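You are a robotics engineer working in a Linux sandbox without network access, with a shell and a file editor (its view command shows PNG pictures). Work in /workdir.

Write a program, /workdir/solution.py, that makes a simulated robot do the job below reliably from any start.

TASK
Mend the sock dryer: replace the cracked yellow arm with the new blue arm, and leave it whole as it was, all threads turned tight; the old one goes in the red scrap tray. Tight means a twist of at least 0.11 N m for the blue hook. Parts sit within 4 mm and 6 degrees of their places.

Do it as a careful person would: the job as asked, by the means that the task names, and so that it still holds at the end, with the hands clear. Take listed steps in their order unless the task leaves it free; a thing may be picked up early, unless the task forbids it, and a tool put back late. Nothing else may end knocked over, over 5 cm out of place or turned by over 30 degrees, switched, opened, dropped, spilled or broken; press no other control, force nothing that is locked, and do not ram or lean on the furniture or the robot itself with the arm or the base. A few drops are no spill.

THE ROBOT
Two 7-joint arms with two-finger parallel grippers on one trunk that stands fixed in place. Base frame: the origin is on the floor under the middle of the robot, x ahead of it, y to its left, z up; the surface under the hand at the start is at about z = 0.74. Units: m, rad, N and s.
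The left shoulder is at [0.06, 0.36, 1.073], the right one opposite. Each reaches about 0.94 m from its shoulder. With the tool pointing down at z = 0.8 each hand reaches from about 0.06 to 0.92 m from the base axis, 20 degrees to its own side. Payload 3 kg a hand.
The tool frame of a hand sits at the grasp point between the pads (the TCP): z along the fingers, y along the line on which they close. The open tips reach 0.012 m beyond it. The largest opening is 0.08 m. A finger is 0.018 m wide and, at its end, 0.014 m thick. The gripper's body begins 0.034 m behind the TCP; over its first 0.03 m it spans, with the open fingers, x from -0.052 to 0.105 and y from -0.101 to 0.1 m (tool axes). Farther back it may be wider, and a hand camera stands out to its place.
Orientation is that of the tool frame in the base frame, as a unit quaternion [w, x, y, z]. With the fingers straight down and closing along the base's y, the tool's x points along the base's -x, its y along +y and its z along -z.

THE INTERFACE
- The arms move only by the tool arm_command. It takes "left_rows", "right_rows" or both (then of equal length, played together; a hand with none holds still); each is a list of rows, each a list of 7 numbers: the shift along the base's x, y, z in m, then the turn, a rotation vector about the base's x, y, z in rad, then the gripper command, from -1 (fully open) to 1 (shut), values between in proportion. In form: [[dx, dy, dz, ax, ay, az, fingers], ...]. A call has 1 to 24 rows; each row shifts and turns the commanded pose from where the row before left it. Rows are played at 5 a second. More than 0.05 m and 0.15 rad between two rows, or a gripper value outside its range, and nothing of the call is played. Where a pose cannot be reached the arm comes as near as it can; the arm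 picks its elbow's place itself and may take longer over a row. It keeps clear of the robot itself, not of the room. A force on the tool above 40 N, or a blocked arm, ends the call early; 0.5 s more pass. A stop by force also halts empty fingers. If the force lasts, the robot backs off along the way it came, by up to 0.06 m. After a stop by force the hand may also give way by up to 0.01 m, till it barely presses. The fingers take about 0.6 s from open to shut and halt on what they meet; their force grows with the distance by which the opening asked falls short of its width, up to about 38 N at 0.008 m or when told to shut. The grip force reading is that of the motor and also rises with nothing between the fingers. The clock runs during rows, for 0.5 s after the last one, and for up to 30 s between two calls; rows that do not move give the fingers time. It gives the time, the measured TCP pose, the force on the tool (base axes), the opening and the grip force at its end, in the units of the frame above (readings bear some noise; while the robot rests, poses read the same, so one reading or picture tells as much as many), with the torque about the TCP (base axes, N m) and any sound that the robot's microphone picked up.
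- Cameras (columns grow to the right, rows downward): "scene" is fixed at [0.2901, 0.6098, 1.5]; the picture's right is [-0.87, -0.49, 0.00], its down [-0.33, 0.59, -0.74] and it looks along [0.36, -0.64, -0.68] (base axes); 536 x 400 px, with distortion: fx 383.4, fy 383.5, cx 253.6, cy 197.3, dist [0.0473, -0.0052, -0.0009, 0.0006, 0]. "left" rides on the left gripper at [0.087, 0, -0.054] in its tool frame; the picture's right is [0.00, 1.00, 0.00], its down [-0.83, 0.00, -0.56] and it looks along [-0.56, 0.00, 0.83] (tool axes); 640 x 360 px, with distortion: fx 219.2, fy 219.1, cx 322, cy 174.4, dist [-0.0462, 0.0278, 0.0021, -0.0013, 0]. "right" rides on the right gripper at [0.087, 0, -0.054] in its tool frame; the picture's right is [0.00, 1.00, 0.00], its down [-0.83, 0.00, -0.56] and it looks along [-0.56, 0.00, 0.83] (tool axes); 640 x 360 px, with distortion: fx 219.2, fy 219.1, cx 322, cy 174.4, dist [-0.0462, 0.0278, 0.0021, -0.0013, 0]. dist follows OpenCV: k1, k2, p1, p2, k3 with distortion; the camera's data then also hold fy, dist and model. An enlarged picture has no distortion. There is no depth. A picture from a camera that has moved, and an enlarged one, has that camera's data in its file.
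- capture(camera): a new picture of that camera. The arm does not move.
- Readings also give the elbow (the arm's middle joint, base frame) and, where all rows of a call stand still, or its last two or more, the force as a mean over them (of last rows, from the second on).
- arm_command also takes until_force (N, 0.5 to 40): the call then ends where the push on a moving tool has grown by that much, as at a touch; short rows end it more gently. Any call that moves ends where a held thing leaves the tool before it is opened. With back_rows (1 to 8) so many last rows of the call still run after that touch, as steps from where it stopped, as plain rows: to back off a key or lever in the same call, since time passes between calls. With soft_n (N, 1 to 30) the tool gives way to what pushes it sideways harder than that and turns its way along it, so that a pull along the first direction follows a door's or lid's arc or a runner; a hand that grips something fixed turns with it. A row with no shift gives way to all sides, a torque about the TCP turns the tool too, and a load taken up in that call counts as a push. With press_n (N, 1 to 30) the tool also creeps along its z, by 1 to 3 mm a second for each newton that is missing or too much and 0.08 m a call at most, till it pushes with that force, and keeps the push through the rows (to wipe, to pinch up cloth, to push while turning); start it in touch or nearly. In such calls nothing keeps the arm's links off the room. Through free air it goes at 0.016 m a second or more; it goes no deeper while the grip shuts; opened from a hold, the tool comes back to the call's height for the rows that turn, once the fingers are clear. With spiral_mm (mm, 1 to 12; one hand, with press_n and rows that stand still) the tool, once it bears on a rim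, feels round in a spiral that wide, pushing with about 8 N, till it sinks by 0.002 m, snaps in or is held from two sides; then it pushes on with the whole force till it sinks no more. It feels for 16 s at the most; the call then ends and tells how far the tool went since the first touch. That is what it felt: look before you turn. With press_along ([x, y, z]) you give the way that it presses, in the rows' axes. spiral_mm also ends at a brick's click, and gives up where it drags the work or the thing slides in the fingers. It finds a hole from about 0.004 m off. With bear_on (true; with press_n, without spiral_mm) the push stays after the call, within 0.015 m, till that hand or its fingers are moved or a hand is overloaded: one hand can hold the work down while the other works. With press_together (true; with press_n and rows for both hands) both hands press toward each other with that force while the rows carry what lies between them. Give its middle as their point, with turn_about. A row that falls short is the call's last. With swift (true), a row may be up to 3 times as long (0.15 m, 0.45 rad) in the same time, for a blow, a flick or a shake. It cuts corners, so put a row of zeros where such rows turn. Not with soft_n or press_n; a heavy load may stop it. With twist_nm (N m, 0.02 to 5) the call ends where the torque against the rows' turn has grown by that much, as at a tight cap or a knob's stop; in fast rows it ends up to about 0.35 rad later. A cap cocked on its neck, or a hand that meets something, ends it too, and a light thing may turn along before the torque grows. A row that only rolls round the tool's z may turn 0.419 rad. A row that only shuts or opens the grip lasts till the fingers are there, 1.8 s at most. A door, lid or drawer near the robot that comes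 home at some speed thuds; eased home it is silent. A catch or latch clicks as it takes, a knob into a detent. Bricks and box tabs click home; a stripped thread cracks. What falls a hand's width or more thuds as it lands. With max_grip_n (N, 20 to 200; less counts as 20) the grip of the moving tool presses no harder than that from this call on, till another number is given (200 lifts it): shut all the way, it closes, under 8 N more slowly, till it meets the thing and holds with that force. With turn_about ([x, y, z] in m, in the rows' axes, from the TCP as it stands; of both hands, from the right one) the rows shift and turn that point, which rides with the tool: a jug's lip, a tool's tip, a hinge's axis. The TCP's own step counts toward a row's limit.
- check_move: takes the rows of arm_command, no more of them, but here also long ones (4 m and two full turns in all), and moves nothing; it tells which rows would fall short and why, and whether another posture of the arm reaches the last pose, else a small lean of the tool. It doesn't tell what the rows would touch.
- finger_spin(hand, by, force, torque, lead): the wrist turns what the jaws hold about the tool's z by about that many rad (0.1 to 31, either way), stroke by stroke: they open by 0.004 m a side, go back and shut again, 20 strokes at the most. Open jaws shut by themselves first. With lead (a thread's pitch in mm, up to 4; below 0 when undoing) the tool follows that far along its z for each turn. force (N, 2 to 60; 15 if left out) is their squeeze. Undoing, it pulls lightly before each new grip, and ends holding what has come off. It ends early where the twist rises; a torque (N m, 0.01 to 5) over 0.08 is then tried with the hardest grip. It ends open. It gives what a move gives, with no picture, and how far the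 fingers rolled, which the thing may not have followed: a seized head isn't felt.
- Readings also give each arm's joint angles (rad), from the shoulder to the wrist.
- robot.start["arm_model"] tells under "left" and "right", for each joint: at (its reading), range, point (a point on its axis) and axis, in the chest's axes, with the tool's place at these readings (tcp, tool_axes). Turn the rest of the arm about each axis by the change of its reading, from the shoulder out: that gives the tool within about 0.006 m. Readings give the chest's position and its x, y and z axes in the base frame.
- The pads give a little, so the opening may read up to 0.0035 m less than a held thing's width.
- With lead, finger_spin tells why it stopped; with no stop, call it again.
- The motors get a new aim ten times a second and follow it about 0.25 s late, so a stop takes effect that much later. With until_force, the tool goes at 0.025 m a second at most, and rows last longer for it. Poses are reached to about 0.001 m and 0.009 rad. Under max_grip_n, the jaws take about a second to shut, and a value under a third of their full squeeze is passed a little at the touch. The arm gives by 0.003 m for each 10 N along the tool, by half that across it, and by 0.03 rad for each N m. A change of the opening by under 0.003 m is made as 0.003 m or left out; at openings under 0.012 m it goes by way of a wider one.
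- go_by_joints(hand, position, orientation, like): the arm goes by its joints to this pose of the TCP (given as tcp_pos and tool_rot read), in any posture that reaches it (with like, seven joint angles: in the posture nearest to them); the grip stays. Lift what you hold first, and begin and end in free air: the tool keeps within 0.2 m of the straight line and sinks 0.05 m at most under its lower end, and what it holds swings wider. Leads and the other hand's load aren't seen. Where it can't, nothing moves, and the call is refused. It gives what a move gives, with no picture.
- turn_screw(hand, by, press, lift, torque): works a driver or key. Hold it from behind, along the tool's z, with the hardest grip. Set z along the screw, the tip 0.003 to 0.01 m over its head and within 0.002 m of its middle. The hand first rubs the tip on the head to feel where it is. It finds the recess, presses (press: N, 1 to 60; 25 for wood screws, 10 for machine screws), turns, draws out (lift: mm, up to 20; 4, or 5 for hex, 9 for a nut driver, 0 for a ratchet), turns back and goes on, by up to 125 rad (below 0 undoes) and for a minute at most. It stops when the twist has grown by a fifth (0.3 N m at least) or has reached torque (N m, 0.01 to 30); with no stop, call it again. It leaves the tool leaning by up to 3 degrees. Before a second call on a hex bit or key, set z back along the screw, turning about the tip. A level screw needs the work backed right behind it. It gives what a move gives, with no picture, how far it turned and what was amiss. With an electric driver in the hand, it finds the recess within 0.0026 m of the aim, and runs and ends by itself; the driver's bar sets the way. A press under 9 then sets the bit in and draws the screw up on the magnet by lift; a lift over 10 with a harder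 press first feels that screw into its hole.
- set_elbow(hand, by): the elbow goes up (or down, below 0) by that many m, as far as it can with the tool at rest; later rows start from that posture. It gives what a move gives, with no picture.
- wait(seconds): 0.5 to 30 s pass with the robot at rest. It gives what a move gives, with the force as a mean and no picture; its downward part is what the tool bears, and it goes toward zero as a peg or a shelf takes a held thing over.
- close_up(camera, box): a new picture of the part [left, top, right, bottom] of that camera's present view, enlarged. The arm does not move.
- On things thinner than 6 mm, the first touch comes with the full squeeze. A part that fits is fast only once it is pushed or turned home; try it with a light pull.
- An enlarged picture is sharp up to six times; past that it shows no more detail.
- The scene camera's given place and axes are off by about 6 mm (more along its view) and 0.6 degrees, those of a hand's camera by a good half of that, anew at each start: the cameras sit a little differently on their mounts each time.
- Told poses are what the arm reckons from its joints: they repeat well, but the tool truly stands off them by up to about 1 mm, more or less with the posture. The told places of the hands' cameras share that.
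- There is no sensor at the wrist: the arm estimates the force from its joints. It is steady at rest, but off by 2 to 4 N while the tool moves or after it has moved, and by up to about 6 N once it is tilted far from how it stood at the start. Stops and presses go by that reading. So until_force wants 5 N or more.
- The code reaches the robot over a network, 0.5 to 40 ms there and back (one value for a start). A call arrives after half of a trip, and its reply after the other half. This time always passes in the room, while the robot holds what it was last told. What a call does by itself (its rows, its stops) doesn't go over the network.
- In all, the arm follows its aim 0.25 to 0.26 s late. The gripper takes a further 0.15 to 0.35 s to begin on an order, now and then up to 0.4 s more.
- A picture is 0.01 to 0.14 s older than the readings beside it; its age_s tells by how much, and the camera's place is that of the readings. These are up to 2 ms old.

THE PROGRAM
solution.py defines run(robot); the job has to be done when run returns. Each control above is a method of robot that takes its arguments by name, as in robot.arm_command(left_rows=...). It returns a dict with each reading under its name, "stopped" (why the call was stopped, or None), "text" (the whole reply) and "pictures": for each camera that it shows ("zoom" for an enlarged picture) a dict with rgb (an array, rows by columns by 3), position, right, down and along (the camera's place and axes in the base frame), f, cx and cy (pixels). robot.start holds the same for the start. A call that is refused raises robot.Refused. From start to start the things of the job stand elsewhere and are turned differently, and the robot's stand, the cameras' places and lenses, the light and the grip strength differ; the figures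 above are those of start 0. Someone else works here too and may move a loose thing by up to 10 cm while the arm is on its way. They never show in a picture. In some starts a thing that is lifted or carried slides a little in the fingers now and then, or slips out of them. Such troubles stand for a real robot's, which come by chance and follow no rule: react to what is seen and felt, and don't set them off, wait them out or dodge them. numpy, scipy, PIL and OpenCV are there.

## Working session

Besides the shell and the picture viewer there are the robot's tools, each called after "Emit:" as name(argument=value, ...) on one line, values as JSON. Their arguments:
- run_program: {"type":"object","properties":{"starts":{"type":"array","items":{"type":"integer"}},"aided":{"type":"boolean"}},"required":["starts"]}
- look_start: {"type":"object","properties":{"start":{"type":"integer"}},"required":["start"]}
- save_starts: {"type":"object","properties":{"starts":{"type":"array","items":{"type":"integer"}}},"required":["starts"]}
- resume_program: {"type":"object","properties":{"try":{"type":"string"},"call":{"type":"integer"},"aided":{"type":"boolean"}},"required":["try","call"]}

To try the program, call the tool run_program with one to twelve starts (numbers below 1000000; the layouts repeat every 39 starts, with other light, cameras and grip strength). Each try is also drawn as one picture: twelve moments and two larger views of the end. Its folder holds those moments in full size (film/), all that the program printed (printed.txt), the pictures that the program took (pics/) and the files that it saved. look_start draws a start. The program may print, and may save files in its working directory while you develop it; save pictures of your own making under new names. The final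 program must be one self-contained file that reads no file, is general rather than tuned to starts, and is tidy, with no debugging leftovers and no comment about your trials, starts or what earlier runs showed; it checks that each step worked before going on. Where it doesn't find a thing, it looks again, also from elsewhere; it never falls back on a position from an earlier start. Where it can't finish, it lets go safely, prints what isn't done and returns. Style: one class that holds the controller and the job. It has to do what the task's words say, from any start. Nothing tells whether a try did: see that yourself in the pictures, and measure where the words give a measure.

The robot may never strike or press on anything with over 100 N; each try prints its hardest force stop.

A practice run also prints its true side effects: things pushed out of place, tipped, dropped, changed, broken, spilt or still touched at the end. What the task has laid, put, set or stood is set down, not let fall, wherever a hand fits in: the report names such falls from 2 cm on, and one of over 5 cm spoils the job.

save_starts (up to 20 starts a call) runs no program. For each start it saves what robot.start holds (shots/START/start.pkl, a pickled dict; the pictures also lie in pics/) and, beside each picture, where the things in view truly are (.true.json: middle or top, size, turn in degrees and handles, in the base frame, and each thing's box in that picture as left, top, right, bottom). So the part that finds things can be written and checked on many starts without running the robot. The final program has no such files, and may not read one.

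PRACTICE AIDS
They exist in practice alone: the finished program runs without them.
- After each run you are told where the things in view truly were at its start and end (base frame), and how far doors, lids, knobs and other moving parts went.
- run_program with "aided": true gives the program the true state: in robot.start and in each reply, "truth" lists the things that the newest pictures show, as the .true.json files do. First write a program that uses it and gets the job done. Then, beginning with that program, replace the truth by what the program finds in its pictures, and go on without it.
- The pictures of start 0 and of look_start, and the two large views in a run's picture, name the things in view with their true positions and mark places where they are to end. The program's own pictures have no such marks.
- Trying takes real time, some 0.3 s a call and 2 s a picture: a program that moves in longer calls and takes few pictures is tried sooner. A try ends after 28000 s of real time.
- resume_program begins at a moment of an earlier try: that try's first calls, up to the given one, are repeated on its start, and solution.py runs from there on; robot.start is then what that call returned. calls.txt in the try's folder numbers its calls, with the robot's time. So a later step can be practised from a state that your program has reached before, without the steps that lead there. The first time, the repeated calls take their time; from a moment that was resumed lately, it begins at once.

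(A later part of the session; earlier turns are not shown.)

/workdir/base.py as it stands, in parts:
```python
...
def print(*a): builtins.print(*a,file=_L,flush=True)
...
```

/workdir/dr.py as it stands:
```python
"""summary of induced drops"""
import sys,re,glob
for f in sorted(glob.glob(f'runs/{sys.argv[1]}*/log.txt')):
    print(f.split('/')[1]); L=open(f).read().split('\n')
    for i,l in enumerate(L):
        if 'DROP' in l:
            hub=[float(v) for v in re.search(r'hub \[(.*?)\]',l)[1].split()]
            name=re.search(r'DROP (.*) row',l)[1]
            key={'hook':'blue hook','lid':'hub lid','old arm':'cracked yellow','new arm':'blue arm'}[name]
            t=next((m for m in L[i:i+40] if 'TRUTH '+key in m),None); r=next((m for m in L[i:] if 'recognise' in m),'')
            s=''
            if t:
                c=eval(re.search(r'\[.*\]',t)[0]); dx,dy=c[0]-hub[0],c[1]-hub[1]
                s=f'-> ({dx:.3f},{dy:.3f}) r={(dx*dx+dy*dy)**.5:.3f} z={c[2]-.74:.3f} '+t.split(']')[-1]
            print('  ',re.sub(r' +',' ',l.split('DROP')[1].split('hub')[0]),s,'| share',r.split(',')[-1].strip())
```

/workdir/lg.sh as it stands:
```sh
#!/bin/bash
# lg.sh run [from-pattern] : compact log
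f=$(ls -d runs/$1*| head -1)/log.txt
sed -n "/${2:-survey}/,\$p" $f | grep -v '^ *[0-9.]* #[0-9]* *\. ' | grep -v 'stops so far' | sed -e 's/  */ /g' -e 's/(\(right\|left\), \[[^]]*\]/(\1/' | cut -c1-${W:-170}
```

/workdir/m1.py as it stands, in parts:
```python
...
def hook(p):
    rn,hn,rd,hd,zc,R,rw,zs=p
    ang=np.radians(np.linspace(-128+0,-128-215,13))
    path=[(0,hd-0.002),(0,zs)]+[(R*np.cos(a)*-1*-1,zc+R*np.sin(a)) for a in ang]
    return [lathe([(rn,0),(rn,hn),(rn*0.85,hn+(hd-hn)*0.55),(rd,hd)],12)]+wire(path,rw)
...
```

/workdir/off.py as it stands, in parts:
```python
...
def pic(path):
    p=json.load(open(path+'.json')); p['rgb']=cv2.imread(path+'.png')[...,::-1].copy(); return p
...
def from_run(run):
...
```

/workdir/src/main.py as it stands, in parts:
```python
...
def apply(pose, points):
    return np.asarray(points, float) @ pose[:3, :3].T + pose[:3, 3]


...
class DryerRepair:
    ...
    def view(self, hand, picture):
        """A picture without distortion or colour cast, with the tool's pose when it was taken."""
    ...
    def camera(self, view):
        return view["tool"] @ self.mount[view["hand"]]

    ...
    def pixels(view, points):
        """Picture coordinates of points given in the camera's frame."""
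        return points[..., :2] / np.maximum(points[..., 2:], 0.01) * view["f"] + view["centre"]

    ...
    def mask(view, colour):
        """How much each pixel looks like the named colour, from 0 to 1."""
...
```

View /workdir/runs/033_start23/film.png

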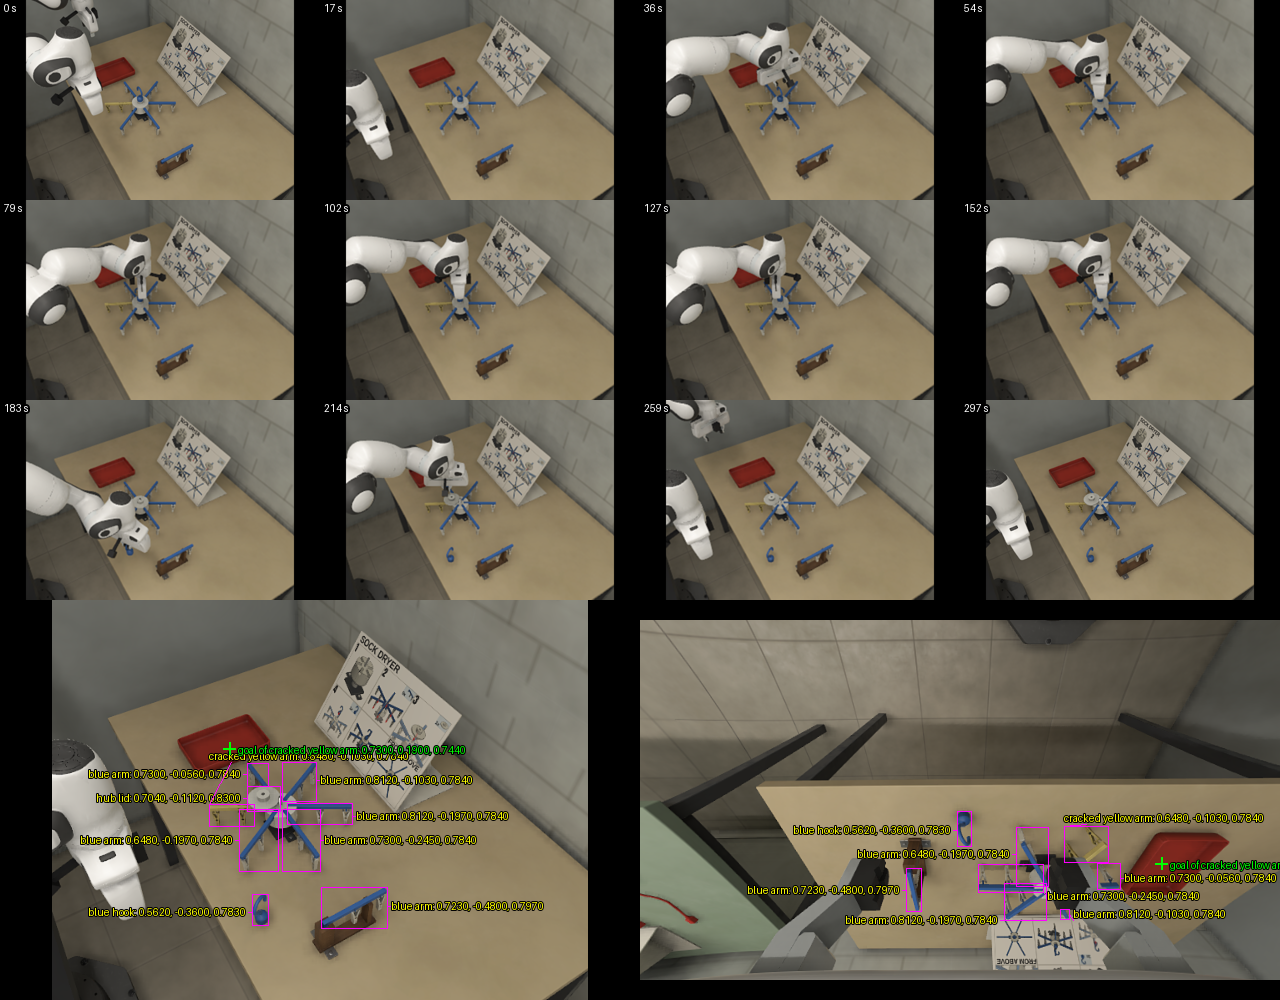

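```bash
cd /workdir && W=200 ./lg.sh 033_start25 "let_down" | grep -v "settle" | head -40; echo =====;  W=160 ./lg.sh 033_start34 "take_off(lid" | grep "slipped\|TRUTH hub\|recognise\|!\|STOP.*held" | head -30; echo ====; W=160 ./lg.sh 033_start26 | grep "slipped\|TRUTH blue hook\|recognise\|!\|STOP.*held\|free_place" | head -40
```

```text
 333.7 #209 > let_down(right)
 333.7 #210 STOP stopped in row 3 (right hand): the force on the tool changed by as much as was asked; the 
 334.8 #211 STOP stopped in row 9 (right hand): the force on the tool changed by as much as was asked; the 
 337.2 #212 STOP stopped in row 5 (right hand): the force on the tool changed by as much as was asked; the 
 338.7 #212 < feel(right, 6) = 0.0053 tcp [598.7 -1.9 816.2 | -30.4 -1.0 -0.1] F[-3.4, -3.1, 0.9] M[0.21, -0.18, -0.2] op 0.01
 341.9 #214 < let_go(right) = None tcp [598.9 -0.8 865.7 | -29.9 -1.0 -0.1] F[-0.1, 0.5, -0.4] M[0.06, 0.04, -0.38] op 0.026
 341.9 #214 > locate(right, new arm)
 346.2 #217 TRUTH blue arm [0.598, -0.003, 0.787] 150.0 2
 346.2 #217 < glance() = ([665.2 -40.8 822.7 | 150.3 0.6 0.0], 0.9091) 
 346.2 #218 < examine() = ([665.0 -40.1 823.0 | 149.8 1.6 -0.1], 0.8711) 
 346.2 #218 < is_fitted() = True 
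 346.2 #218 > locate(right, lid)
 349.1 #220 < glance() = ([772.0 -277.3 739.8 | -179.9 -0.6 -0.4], 1.0000) 
 349.1 #220 < is_fitted() = False 
 349.1 #220 > fit_lid(lid)
 349.1 #220 > fetch(lid, f, right)
 349.1 #220 < choose_grip() = (right, ([0.0 0.0 19.5 | 22.5 0.0 180.0], 0.0320)) 
 349.1 #220 > pick_up(right, lid, ([0.0 0.0 19.5 | 22.5 0.0 180.0], 0.0320))
 353.9 #224 TRUTH hub lid [0.77, -0.223, 0.749] -59.0 0
 353.9 #224 < examine() = ([770.4 -251.3 740.4 | 179.9 -0.3 -0.2], 0.9609) 
 360.9 #231 < feel(right) = 0.0009 tcp [771.0 -251.2 759.2 | 22.5 0.2 0.0] F[1.7, 1.1, 0.2] M[-0.24, 0.06, -0.11] op 0.054
 367.2 #235 ! pick_up RuntimeError('the fingers missed the lid')
 367.2 #235 ! fetch RuntimeError('the fingers missed the lid')
 367.2 #235 ! fit_lid RuntimeError('the fingers missed the lid')
 367.2 #235 > locate(right, lid)
 370.6 #238 TRUTH hub lid [0.769, -0.189, 0.749] -59.0 0
 370.6 #238 < glance() = ([768.8 -187.6 739.4 | -176.7 -0.7 -0.3], 1.0000) 
 370.6 #238 < is_fitted() = False 
 370.6 #238 > fit_lid(lid)
 370.6 #238 > fetch(lid, f, right)
 370.6 #238 ! choose_grip RuntimeError('neither hand can get at the lid')
 370.6 #238 ! fetch RuntimeError('neither hand can get at the lid')
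 370.6 #238 ! fit_lid RuntimeError('neither hand can get at the lid')
 370.6 #238 > locate(right, lid)
 372.4 #240 < glance() = ([769.1 -187.6 739.1 | 180.0 -1.0 -0.2], 1.0000) 
 372.4 #240 < is_fitted() = False 
 372.4 #240 > fit_lid(lid)
 372.4 #240 > fetch(lid, f, right)
 372.4 #240 ! choose_grip RuntimeError('neither hand can get at the lid')
 372.4 #240 ! fetch RuntimeError('neither hand can get at the lid')
=====
 214.9 #135 STOP stopped in row 9 (right hand): the held thing left the tool; the commanded pose is now the
 216.9 #135 ! feel RuntimeError('the lid slipped out of the right hand')
 216.9 #135 ! fetch RuntimeError('the lid slipped out of the right hand')
 216.9 #135 ! take_off RuntimeError('the lid slipped out of the right hand')
 220.5 #138 TRUTH hub lid [0.78, -0.1, 0.83] -88.0 0
 232.8 #149 < recognise() = ([1013.3 -122.3 741.8 | -1.0 0.0 0.0], 0.2132) 
 255.9 #162 TRUTH hub lid [0.622, 0.081, 0.809] -85.0 0
 255.9 #163 TRUTH hub lid [0.622, 0.08, 0.809] -85.0 0
 270.3 #172 TRUTH hub lid [0.621, 0.081, 0.749] -85.0 0
 375.2 #242 ! let_down RuntimeError('the new arm did not go into its seat')
 375.2 #242 ! fit_arm RuntimeError('the new arm did not go into its seat')
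 413.8 #276 STOP stopped in row 6 (right hand): the held thing left the tool; the commanded pose is now the
 415.4 #276 ! line_up RuntimeError('the lid slipped out of the right hand')
 415.4 #276 ! fit_lid RuntimeError('the lid slipped out of the right hand')
 421.5 #280 TRUTH hub lid [0.619, 0.085, 0.749] -83.0 0
 426.2 #284 < recognise() = ([618.5 87.4 740.6 | 0.0 0.6 -0.2], 0.9872) 
 449.3 #297 TRUTH hub lid [0.781, -0.1, 0.891] -83.0 0
 450.1 #299 TRUTH hub lid [0.78, -0.099, 0.886] -83.0 0
 465.0 #312 TRUTH hub lid [0.78, -0.099, 0.83] -83.0 0
 653.3 #421 TRUTH hub lid [0.78, -0.099, 0.83] -84.0 0
====
 5.5 #4 TRUTH blue hook [0.68, -0.05, 0.882] -90.0 0
 177.1 #107 < free_place() = [511.3 -257.3 738.8 | 60.0 0.0 0.0] 
 182.9 #110 TRUTH blue hook [0.51, -0.261, 0.83] -120.0 2
 182.9 #110 < free_place() = [766.3 -292.3 738.8 | 60.0 0.0 0.0] 
 188.5 #113 TRUTH blue hook [0.765, -0.296, 0.83] -120.0 2
 188.5 #113 < free_place() = [511.3 137.7 738.8 | 90.0 0.0 0.0] 
 198.3 #117 TRUTH blue hook [0.511, 0.133, 0.83] -90.0 2
 198.3 #117 < free_place() = [651.3 -282.3 738.8 | 60.0 0.0 0.0] 
 207.4 #121 TRUTH blue hook [0.649, -0.286, 0.83] -120.0 2
 207.4 #121 ! put_aside RuntimeError('there is no place to put the hook')
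 207.4 #121 ! take_off RuntimeError('there is no place to put the hook')
 207.4 #121 < free_place() = [501.3 -367.3 738.8 | 30.0 0.0 0.0] 
 211.8 #124 TRUTH blue hook [0.499, -0.369, 0.831] -150.0 2
 211.8 #124 < free_place() = [511.3 -252.3 738.8 | 60.0 0.0 0.0] 
 215.5 #127 TRUTH blue hook [0.509, -0.256, 0.83] -120.0 2
 215.5 #127 < free_place() = [766.3 -292.3 738.8 | 60.0 0.0 0.0] 
 221.0 #130 TRUTH blue hook [0.764, -0.295, 0.83] -120.0 2
 221.0 #130 < free_place() = [651.3 -282.3 738.8 | 60.0 0.0 0.0] 
 224.8 #133 TRUTH blue hook [0.649, -0.285, 0.829] -120.0 2
 224.8 #133 ! put_aside RuntimeError('there is no place to put the hook')
 224.8 #133 ! take_off RuntimeError('there is no place to put the hook')
 224.8 #133 < free_place() = [681.3 -487.3 738.8 | 30.0 0.0 0.0] 
 224.8 #134 STOP stopped in row 13 (right hand): the held thing left the tool; the commanded pose is now th
 227.8 #134 ! put_aside RuntimeError('the hook slipped out of the right hand')
 227.8 #134 ! take_off RuntimeError('the hook slipped out of the right hand')
 233.8 #138 TRUTH blue hook [0.832, -0.413, 0.75] -148.0 100
 238.6 #142 < recognise() = ([809.7 -379.0 753.5 | 31.5 0.3 100.2], 0.7454) 
 259.9 #152 < free_place() = [681.3 -502.3 738.8 | 120.0 0.0 0.0] 
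 450.7 #287 TRUTH blue hook [0.831, -0.413, 0.765] -148.0 100
 459.4 #291 TRUTH blue hook [0.53, -0.022, 0.975] -2.0 46
 464.2 #295 TRUTH blue hook [0.53, -0.023, 0.975] -2.0 46
 487.4 #311 TRUTH blue hook [0.68, -0.05, 0.925] -70.0 1
 488.2 #313 TRUTH blue hook [0.68, -0.05, 0.92] -69.0 3
 657.7 #413 TRUTH blue hook [0.68, -0.05, 0.882] -95.0 0
```

```bash
cd /workdir && ls runs/033_start26/pics | grep -v true | head -60 | tr '\n' ' '; grep -n "capture" runs/033_start26/calls.txt | head -20
```

```text
000_left.json 000_left.png 000_right.json 000_right.png 000_scene.json 000_scene.png 005_left.json 005_left.png 006_zoom.json 006_zoom.png 009_left.json 009_left.png 010_zoom.json 010_zoom.png 014_left.json 014_left.png 015_zoom.json 015_zoom.png 020_right.json 020_right.png 021_zoom.json 021_zoom.png 025_right.json 025_right.png 026_zoom.json 026_zoom.png 029_right.json 029_right.png 030_zoom.json 030_zoom.png 033_right.json 033_right.png 036_zoom.json 036_zoom.png 134_right.json 134_right.png 137_right.json 137_right.png 142_right.json 142_right.png 147_right.json 147_right.png 150_right.json 150_right.png 153_right.json 153_right.png 157_right.json 157_right.png 160_right.json 160_right.png 166_right.json 166_right.png 168_right.json 168_right.png 170_right.json 170_right.png 172_right.json 172_right.png 186_right.json 186_right.png 4:4 5.5 s capture
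8:8 9.5 s capture
12:12 13.4 s capture
17:17 20.6 s capture
21:21 24.5 s capture
25:25 28.4 s capture
28:28 31.0 s capture
110:110 182.9 s capture
113:113 188.5 s capture
117:117 198.3 s capture
121:121 207.4 s capture
124:124 211.8 s capture
127:127 215.5 s capture
130:130 221.1 s capture
133:133 224.8 s capture
138:138 233.8 s capture
140:140 236.2 s capture
142:142 238.6 s capture
144:144 244.5 s capture
156:156 268.4 s capture
```

```bash
cd /workdir && cat > /tmp/a.py <<'E'
from off import *
j=from_run('033_start26')
ims=[]
for n,pl in (('134',(.5113,-.2573)),('137',(.7663,-.2923)),('142',(.5113,.1377)),('147',(.6513,-.2823))):
    p=pic(f'runs/033_start26/pics/{n}_right')
    j.now=dict(j.now); j.now['right_opening']=0.007
    v=j.view('right',p)
    im=np.clip(v['rgb'],0,255).astype(np.uint8).copy()
    m=(j.mask(v,'table')*255).astype(np.uint8); m=np.dstack([m]*3)
    sq=np.array([[pl[0]+a,pl[1]+b,j.table] for a,b in ((-.03,-.03),(.03,-.03),(.03,.03),(-.03,.03))])
    px=j.pixels(v,apply(inv(j.camera(v)),sq)).astype(np.int32)
    for i in (im,m): cv2.polylines(i,[px],True,(0,255,0),1)
    ims.append(np.hstack([im,m]))
    c=px.mean(0).astype(int); print(n,j.gain['right'],v['rgb'][c[1],c[0]-25],v['rgb'][60,320])
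cv2.imwrite('m.png',np.vstack(ims[:3])[...,::-1])
E
./py /tmp/a.py
```

```text
134 [1.0572 0.9479 0.8821] [128.7156 112.6002  84.8763] [132.3428 116.9646  88.5207]
137 [1.0572 0.9479 0.8821] [120.1448 105.5446  79.6586] [123.508  108.2076  82.5118]
142 [1.0572 0.9479 0.8821] [107.0788  93.941   70.0482] [128.149  112.4161  85.5679]
147 [1.0572 0.9479 0.8821] [112.29    98.7642  74.126 ] [87.7872 77.5998 59.4174]
```

View /workdir/m.png

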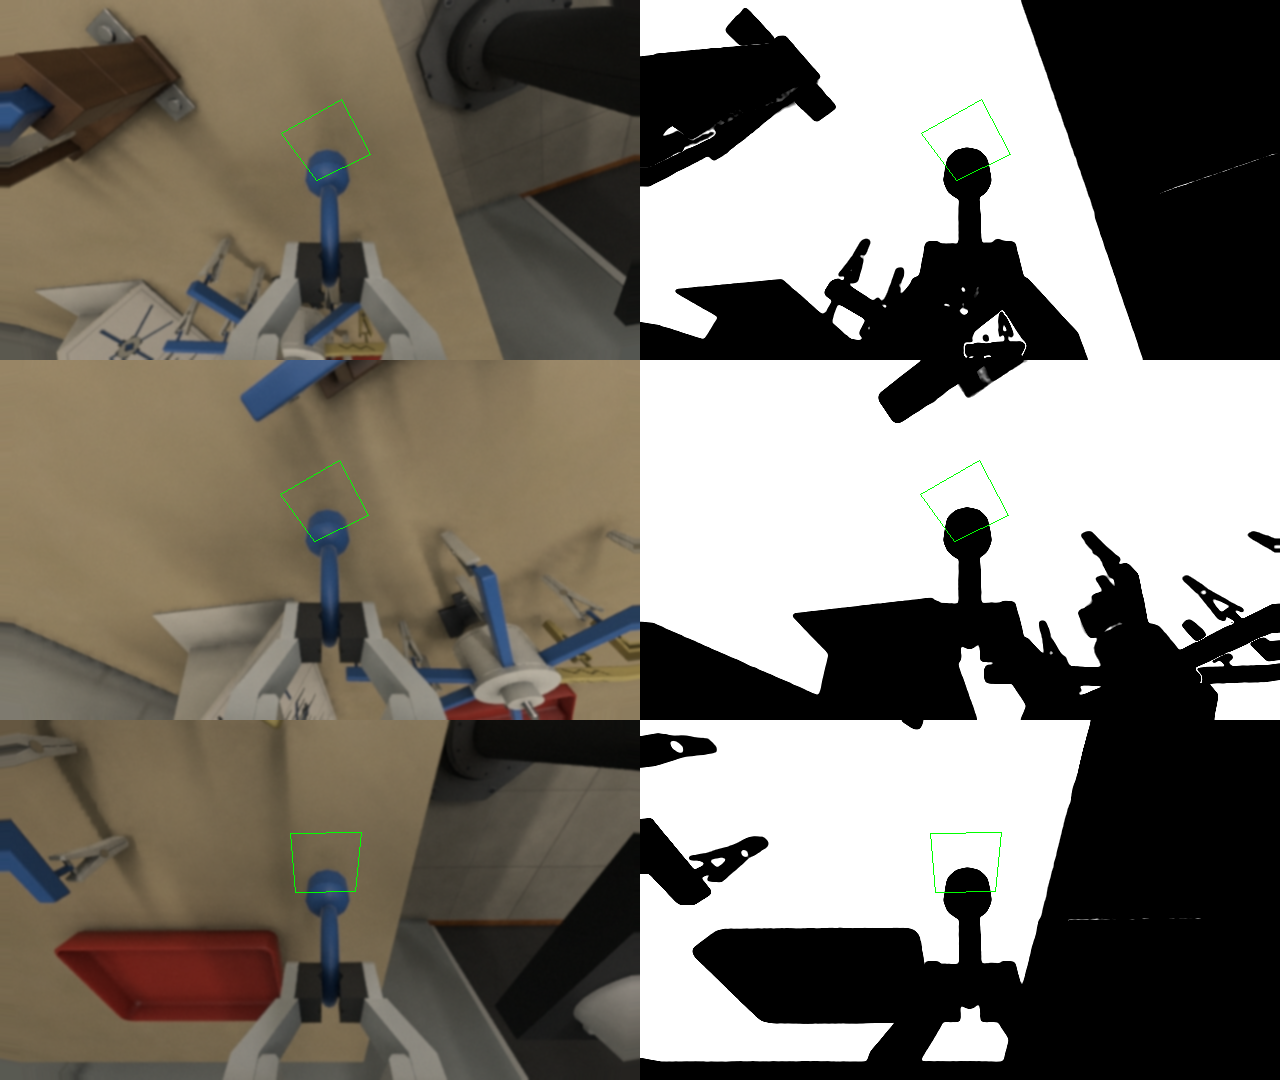

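```bash
cd /workdir
for r in runs/031_* runs/033_*; do echo -n "$r: "; awk '/> find_socket/{f=1} /> let_down/{if(f)g=1} g&&/feel\((right|left), 6\)/{print; f=0; g=0}' $r/log.txt | sed 's/.*feel//; s/tcp \[[^|]*|//' | cut -c1-100; done; python dr.py 032 | cut -c1-200 | head -40; ./py -c "
" 2>/dev/null; python - <<'E'
import json
t=json.load(open('/workdir/shots/0/pics/000_right.true.json'))
t=t if isinstance(t,list) else t['things']
for x in t: print({k:v for k,v in x.items() if k!='box'})
E
```

```text
runs/031_start13: runs/031_start23: runs/031_start24: runs/031_start25: runs/031_start26: runs/031_start27: runs/031_start28: runs/031_start29: runs/033_start11: runs/033_start13: runs/033_start23: runs/033_start25: runs/033_start26: runs/033_start34: 032_start0
    hook row 4/23 at [-35.3 -47.2 111.5 | 138.8 0.1 -0.1]  -> (-0.074,-0.102) r=0.126 z=0.010  -17.0 100 | share 0.7632)
    lid row 9/21 at [-80.2 -114.0 106.4 | 150.1 0.1 0.1]  -> (-0.031,-0.098) r=0.103 z=0.009  -61.0 0 | share 0.8732)
    old arm row 15/23 at [58.6 207.6 105.6 | 171.7 -16.5 -0.3]  -> (-0.011,0.213) r=0.213 z=0.005  178.0 90 | share 0.4126)
032_start13
    hook row 16/21 at [-154.3 180.2 106.7 | 126.8 0.1 0.2]  -> (-0.139,0.162) r=0.213 z=0.043  -46.0 0 | share 0.9290)
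    lid row 0/21 at [-4.8 -4.5 139.4 | 150.4 0.2 -0.0]  -> (0.001,-0.001) r=0.001 z=0.090  -90.0 0 | share 0.2191)
    old arm row 10/24 at [25.8 117.6 165.0 | 161.5 -8.4 -0.0]  -> (-0.025,0.126) r=0.128 z=0.049  -156.0 15 | share 0.7291)
    new arm row 25/34 at [4.9 -9.3 176.9 | -171.4 0.3 0.2]  -> (-0.061,0.066) r=0.090 z=0.005  -108.0 90 | share 0.9525)
032_start15
    hook row 16/22 at [-128.3 -189.8 68.6 | 46.4 0.2 0.4]  -> (-0.116,-0.171) r=0.207 z=0.043  -123.0 0 | share 0.8826)
    lid row 11/25 at [48.5 -121.4 108.6 | 71.2 0.1 -0.1]  -> (0.052,-0.084) r=0.099 z=0.009  -5.0 180 | share 0.9327)
    old arm row 1/24 at [-15.9 8.4 170.4 | 149.7 1.5 -0.0]  -> (-0.081,0.048) r=0.094 z=0.051  150.0 12 | share 0.8487)
    new arm row 26/34 at [4.6 -7.4 176.7 | -178.9 0.2 -0.1]  -> (-0.135,0.139) r=0.194 z=0.005  -129.0 90 | share 0.9627)
032_start21
    hook row 18/23 at [-143.8 -200.6 65.5 | 67.8 0.2 0.2]  -> (-0.050,-0.185) r=0.192 z=0.010  -72.0 99 | share 0.9201)
    lid row 9/20 at [-87.0 99.2 106.5 | 133.4 -0.1 0.0]  -> (-0.107,0.138) r=0.175 z=0.009  158.0 180 | share 0.8974)
    old arm row 12/23 at [40.8 156.5 140.5 | 165.9 -11.7 0.1]   | share 0.7028)
    new arm row 7/34 at [-79.2 -193.6 173.3 | -45.2 -0.3 0.1]   | share 0.9365)
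032_start27
    hook row 13/22 at [-108.3 -150.3 79.6 | 65.9 -0.0 0.1]  -> (-0.095,-0.132) r=0.163 z=0.043  -104.0 0 | share 0.8291)
    lid row 13/25 at [56.9 -139.6 108.1 | 58.2 0.0 0.1]  -> (0.050,-0.123) r=0.133 z=0.009  -168.0 0 | share 0.8972)
    old arm row 12/24 at [39.4 149.9 143.0 | 164.7 -10.7 -0.1]  -> (-0.013,0.142) r=0.143 z=0.051  151.0 17 | share 0.7275)
    new arm row 23/33 at [8.3 -13.4 177.4 | -164.6 0.1 0.2]  -> (-0.033,-0.040) r=0.052 z=0.057  -154.0 22 | share 0.7832)
032_start28
    hook row 13/23 at [-34.3 -41.5 118.2 | 176.1 0.2 -0.2]  -> (-0.021,-0.110) r=0.112 z=0.010  -180.0 100 | share 0.7926)
    lid row 18/22 at [-147.1 -212.5 62.2 | 179.4 0.2 0.1]  -> (-0.138,-0.192) r=0.236 z=0.009  -64.0 0 | share 0.9506)
    old arm row 10/24 at [25.2 117.4 143.3 | 161.4 -8.1 -0.2]  -> (-0.021,0.136) r=0.138 z=0.050  153.0 14 | share 0.7721)
    new arm row 30/34 at [-13.4 8.2 175.4 | 153.5 -0.2 -0.1]  -> (-0.051,0.003) r=0.051 z=0.057  154.0 22 | share 0.9115)
    lid row 10/25 at [-87.6 -122.9 107.2 | 169.0 -0.5 0.1]  -> (-0.104,-0.147) r=0.180 z=0.009  -71.0 0 | share 0.9167)
{'name': 'blue arm', 'centre': [0.68, -0.145, 0.785], 'size': [0.157, 0.01, 0.07], 'yaw': -90.0, 'tilt': 1, 'foot_top_z': [0.748, 0.821]}
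{'name': 'blue arm', 'centre': [0.762, -0.097, 0.785], 'size': [0.157, 0.01, 0.07], 'yaw': -30.0, 'tilt': 1, 'foot_top_z': [0.748, 0.821]}
{'name': 'blue arm', 'centre': [0.762, -0.003, 0.785], 'size': [0.157, 0.01, 0.07], 'yaw': 30.0, 'tilt': 1, 'foot_top_z': [0.748, 0.821]}
{'name': 'blue arm', 'centre': [0.68, 0.044, 0.785], 'size': [0.157, 0.01, 0.07], 'yaw': 90.0, 'tilt': 1, 'foot_top_z': [0.748, 0.821]}
{'name': 'blue arm', 'centre': [0.673, -0.38, 0.797], 'size': [0.157, 0.01, 0.07], 'yaw': 0.0, 'tilt': 0, 'foot_top_z': [0.762, 0.832]}
{'name': 'blue arm', 'centre': [0.598, -0.097, 0.785], 'size': [0.157, 0.01, 0.07], 'yaw': -150.0, 'tilt': 1, 'foot_top_z': [0.748, 0.821]}
{'name': 'hub lid', 'centre': [0.68, -0.05, 0.83], 'size': [0.08, 0.076, 0.018], 'yaw': -90.0, 'tilt': 0, 'foot_top_z': [0.821, 0.839]}
{'name': 'blue hook', 'centre': [0.68, -0.05, 0.882], 'size': [0.052, 0.03, 0.085], 'yaw': -90.0, 'tilt': 0, 'foot_top_z': [0.839, 0.924]}
{'name': 'cracked yellow arm', 'centre': [0.598, -0.003, 0.785], 'size': [0.157, 0.01, 0.07], 'yaw': 150.0, 'tilt': 1, 'foot_top_z': [0.748, 0.821]}
{'name': 'scrap tray', 'top': [0.68, 0.29, 0.744], 'size': [0.142, 0.222], 'yaw': -90.0}
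{'name': 'red scrap tray', 'centre': [0.68, 0.29, 0.755], 'size': [0.15, 0.23, 0.03], 'yaw': -90.0, 'tilt': 0, 'foot_top_z': [0.74, 0.77]}
```

```bash
cd /workdir && for r in runs/031_* runs/033_*; do echo "$r: $(awk '/> find_socket/{f=1} /> let_down/{if(f)g=1} g&&/< feel/{print; f=0; g=0}' $r/log.txt | sed 's/.*feel[^=]*=//; s/tcp \[[^|]*|//; s/op.*//' | tr '\n' ';')  $(grep 'TRUTH blue arm.* 150.0' $r/log.txt | tail -1 | sed 's/.*arm//')"; done; W=190 ./lg.sh 033_start34 "find_socket" | head -24
```

```text
runs/031_start13:  0.0006  -30.1 -0.3 -0.2] F[-0.1, -0.2, 0.4] M[-0.02, 0.17, 0.05] ;   [0.698, 0.098, 0.785] 150.0 1
runs/031_start23:  0.0011  -30.3 -0.9 -0.2] F[-6.4, 3.6, 4.3] M[-0.19, -0.36, 0.15] ;   [0.648, -0.103, 0.785] 150.0 1
runs/031_start24:  0.0006  -30.3 -0.6 0.0] F[-0.9, -0.9, 1.7] M[0.08, -0.1, -0.09] ;   [0.598, -0.003, 0.785] 150.0 1
runs/031_start25:  0.0010  -30.3 -0.0 -0.1] F[-2.0, 0.5, 0.8] M[0.12, -0.25, -0.08] ;   [0.598, -0.003, 0.785] 150.0 1
runs/031_start26:   
runs/031_start27:  0.0008  -30.1 -0.4 0.1] F[-1.4, -0.1, 0.9] M[0.04, -0.07, 0.12] ;   [0.598, -0.103, 0.785] 150.0 1
runs/031_start28:  0.0014  -30.0 -0.5 -0.4] F[-4.3, -0.1, 1.4] M[0.01, -0.27, 0.04] ;   [0.598, 0.097, 0.785] 150.0 1
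runs/031_start29:  0.0020  -30.2 -0.5 -0.1] F[-3.6, 0.7, 5.9] M[-0.03, -0.06, -0.09] ;   [0.598, -0.003, 0.785] 150.0 1
runs/033_start11:  0.0020  -30.2 -0.6 0.0] F[-1.3, 3.1, 1.2] M[-0.21, 0.3, 0.34] ;   [0.598, -0.002, 0.785] 150.0 1
runs/033_start13:  0.0006  -30.1 -0.8 -0.2] F[1.3, -0.2, 1.2] M[-0.05, 0.21, 0.12] ;   [0.698, 0.097, 0.785] 150.0 1
runs/033_start23:   
runs/033_start25:  0.0053  -30.4 -1.0 -0.1] F[-3.4, -3.1, 0.9] M[0.21, -0.18, -0.2] ;   [0.598, -0.003, 0.787] 150.0 2
runs/033_start26:  0.0006  -30.3 -0.6 0.1] F[-5.9, 1.5, 1.2] M[-0.06, 0.13, 0.21] ;   [0.598, -0.003, 0.785] 150.0 1
runs/033_start34:  0.0350  -30.4 -0.2 0.5] F[-0.9, 0.4, -1.9] M[-0.09, -0.1, 0.07] ; 0.0013  -30.4 -0.5 0.0] F[1.2, 0.8, 0.2] M[-0.28, 0.05, -0.02] ;   [0.698, -0.053, 0.785] 150.0 1
 353.2 #226 > find_socket(right)
 353.2 #226 > line_up(right, 0.0440)
 361.8 #230 TRUTH blue arm [0.693, -0.05, 0.849] 150.0 0
 361.8 #230 < examine() = ([762.7 -89.0 882.9 | 150.2 -0.2 0.0], 0.9663) 
 361.8 #230 grip change(tool frame) [-0.5 -0.1 0.6 | -0.1 0.0 0.0] now [762.7 -89.0 882.9 | 150.2 -0.2 0.0]
 362.5 #232 TRUTH blue arm [0.695, -0.05, 0.843] 150.0 1
 362.5 #232 < measure_dryer() = [779.6 -98.8 821.5 | 149.9 0.0 0.0] 
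 365.4 #236 < settle(right, [-0.0775 0.0001 -0.0058]) = None tcp [696.5 -49.9 859.2 | -30.4 -0.2 0.4] F[-0.5, 1.0, 0.2] M[-0.23, 0.02, -0.09] op 0.0101
 367.9 #237 < feel(right, 5, 0.0015) = 0.0006 tcp [696.9 -50.1 847.8 | -30.4 -0.2 0.5] F[0.4, 1.0, 0.5] M[-0.06, -0.08, -0.02] op 0.0101
 367.9 #238 TRUTH blue arm [0.695, -0.05, 0.82] 150.0 1
 367.9 #238 < examine() = ([763.4 -89.2 853.7 | 149.7 -0.1 -0.5], 0.9551) 
 367.9 #238 grip change(tool frame) [0.3 -0.1 0.1 | 0.0 0.0 0.0] now [763.4 -89.2 853.7 | 149.7 -0.1 -0.5]
 371.0 #239 < feel(right, 5, 0.0005) = 0.0007 tcp [700.6 -52.4 848.0 | -30.4 -0.2 0.5] F[-1.8, 1.3, -1.5] M[-0.23, -0.01, 0.03] op 0.0101
 371.0 #239 > let_down(right)
 371.0 #240 STOP stopped in row 2 (right hand): the force on the tool changed by as much as was asked; the 
 372.0 #241 STOP stopped in row 3 (right hand): the force on the tool changed by as much as was asked; the 
 373.1 #241 < feel(right, 6) = 0.0350 tcp [700.5 -52.3 847.6 | -30.4 -0.2 0.5] F[-0.9, 0.4, -1.9] M[-0.09, -0.1, 0.07] op 0.0101
 375.2 #242 < feel(right, 15) = 0.0014 tcp [701.5 -52.9 867.3 | -30.4 -0.2 0.5] F[0.4, 0.7, -1.5] M[-0.26, -0.09, -0.03] op 0.0101
 375.2 #242 ! let_down RuntimeError('the new arm did not go into its seat')
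 375.2 #242 ! fit_arm RuntimeError('the new arm did not go into its seat')
 375.2 #242 > fit_arm(new arm)
 375.2 #242 > fetch(new arm, f, right)
 375.2 #242 < fetch = right 
 375.2 #242 > find_socket(right)
```

```bash
cd /workdir && python - <<'E'
import cv2,numpy as np,glob
a=cv2.imread('runs/033_start26/pics/137_right.png')[180:360,370:610]
b=cv2.imread('runs/033_start26/pics/000_scene.png')
fs=sorted(glob.glob('runs/032_start0/pics/*_right.png'))
print(len(fs),[f[-13:-10] for f in fs])
cv2.imwrite('m.png',np.hstack([cv2.resize(a,None,fx=3,fy=3,interpolation=cv2.INTER_CUBIC),cv2.resize(cv2.imread(fs[12])[0:270,170:440],None,fx=2,fy=2,interpolation=cv2.INTER_CUBIC)]))
E
```

```text
18 ['000', '020', '025', '030', '033', '133', '135', '137', '139', '155', '157', '159', '161', '164', '166', '196', '198', '200']
```

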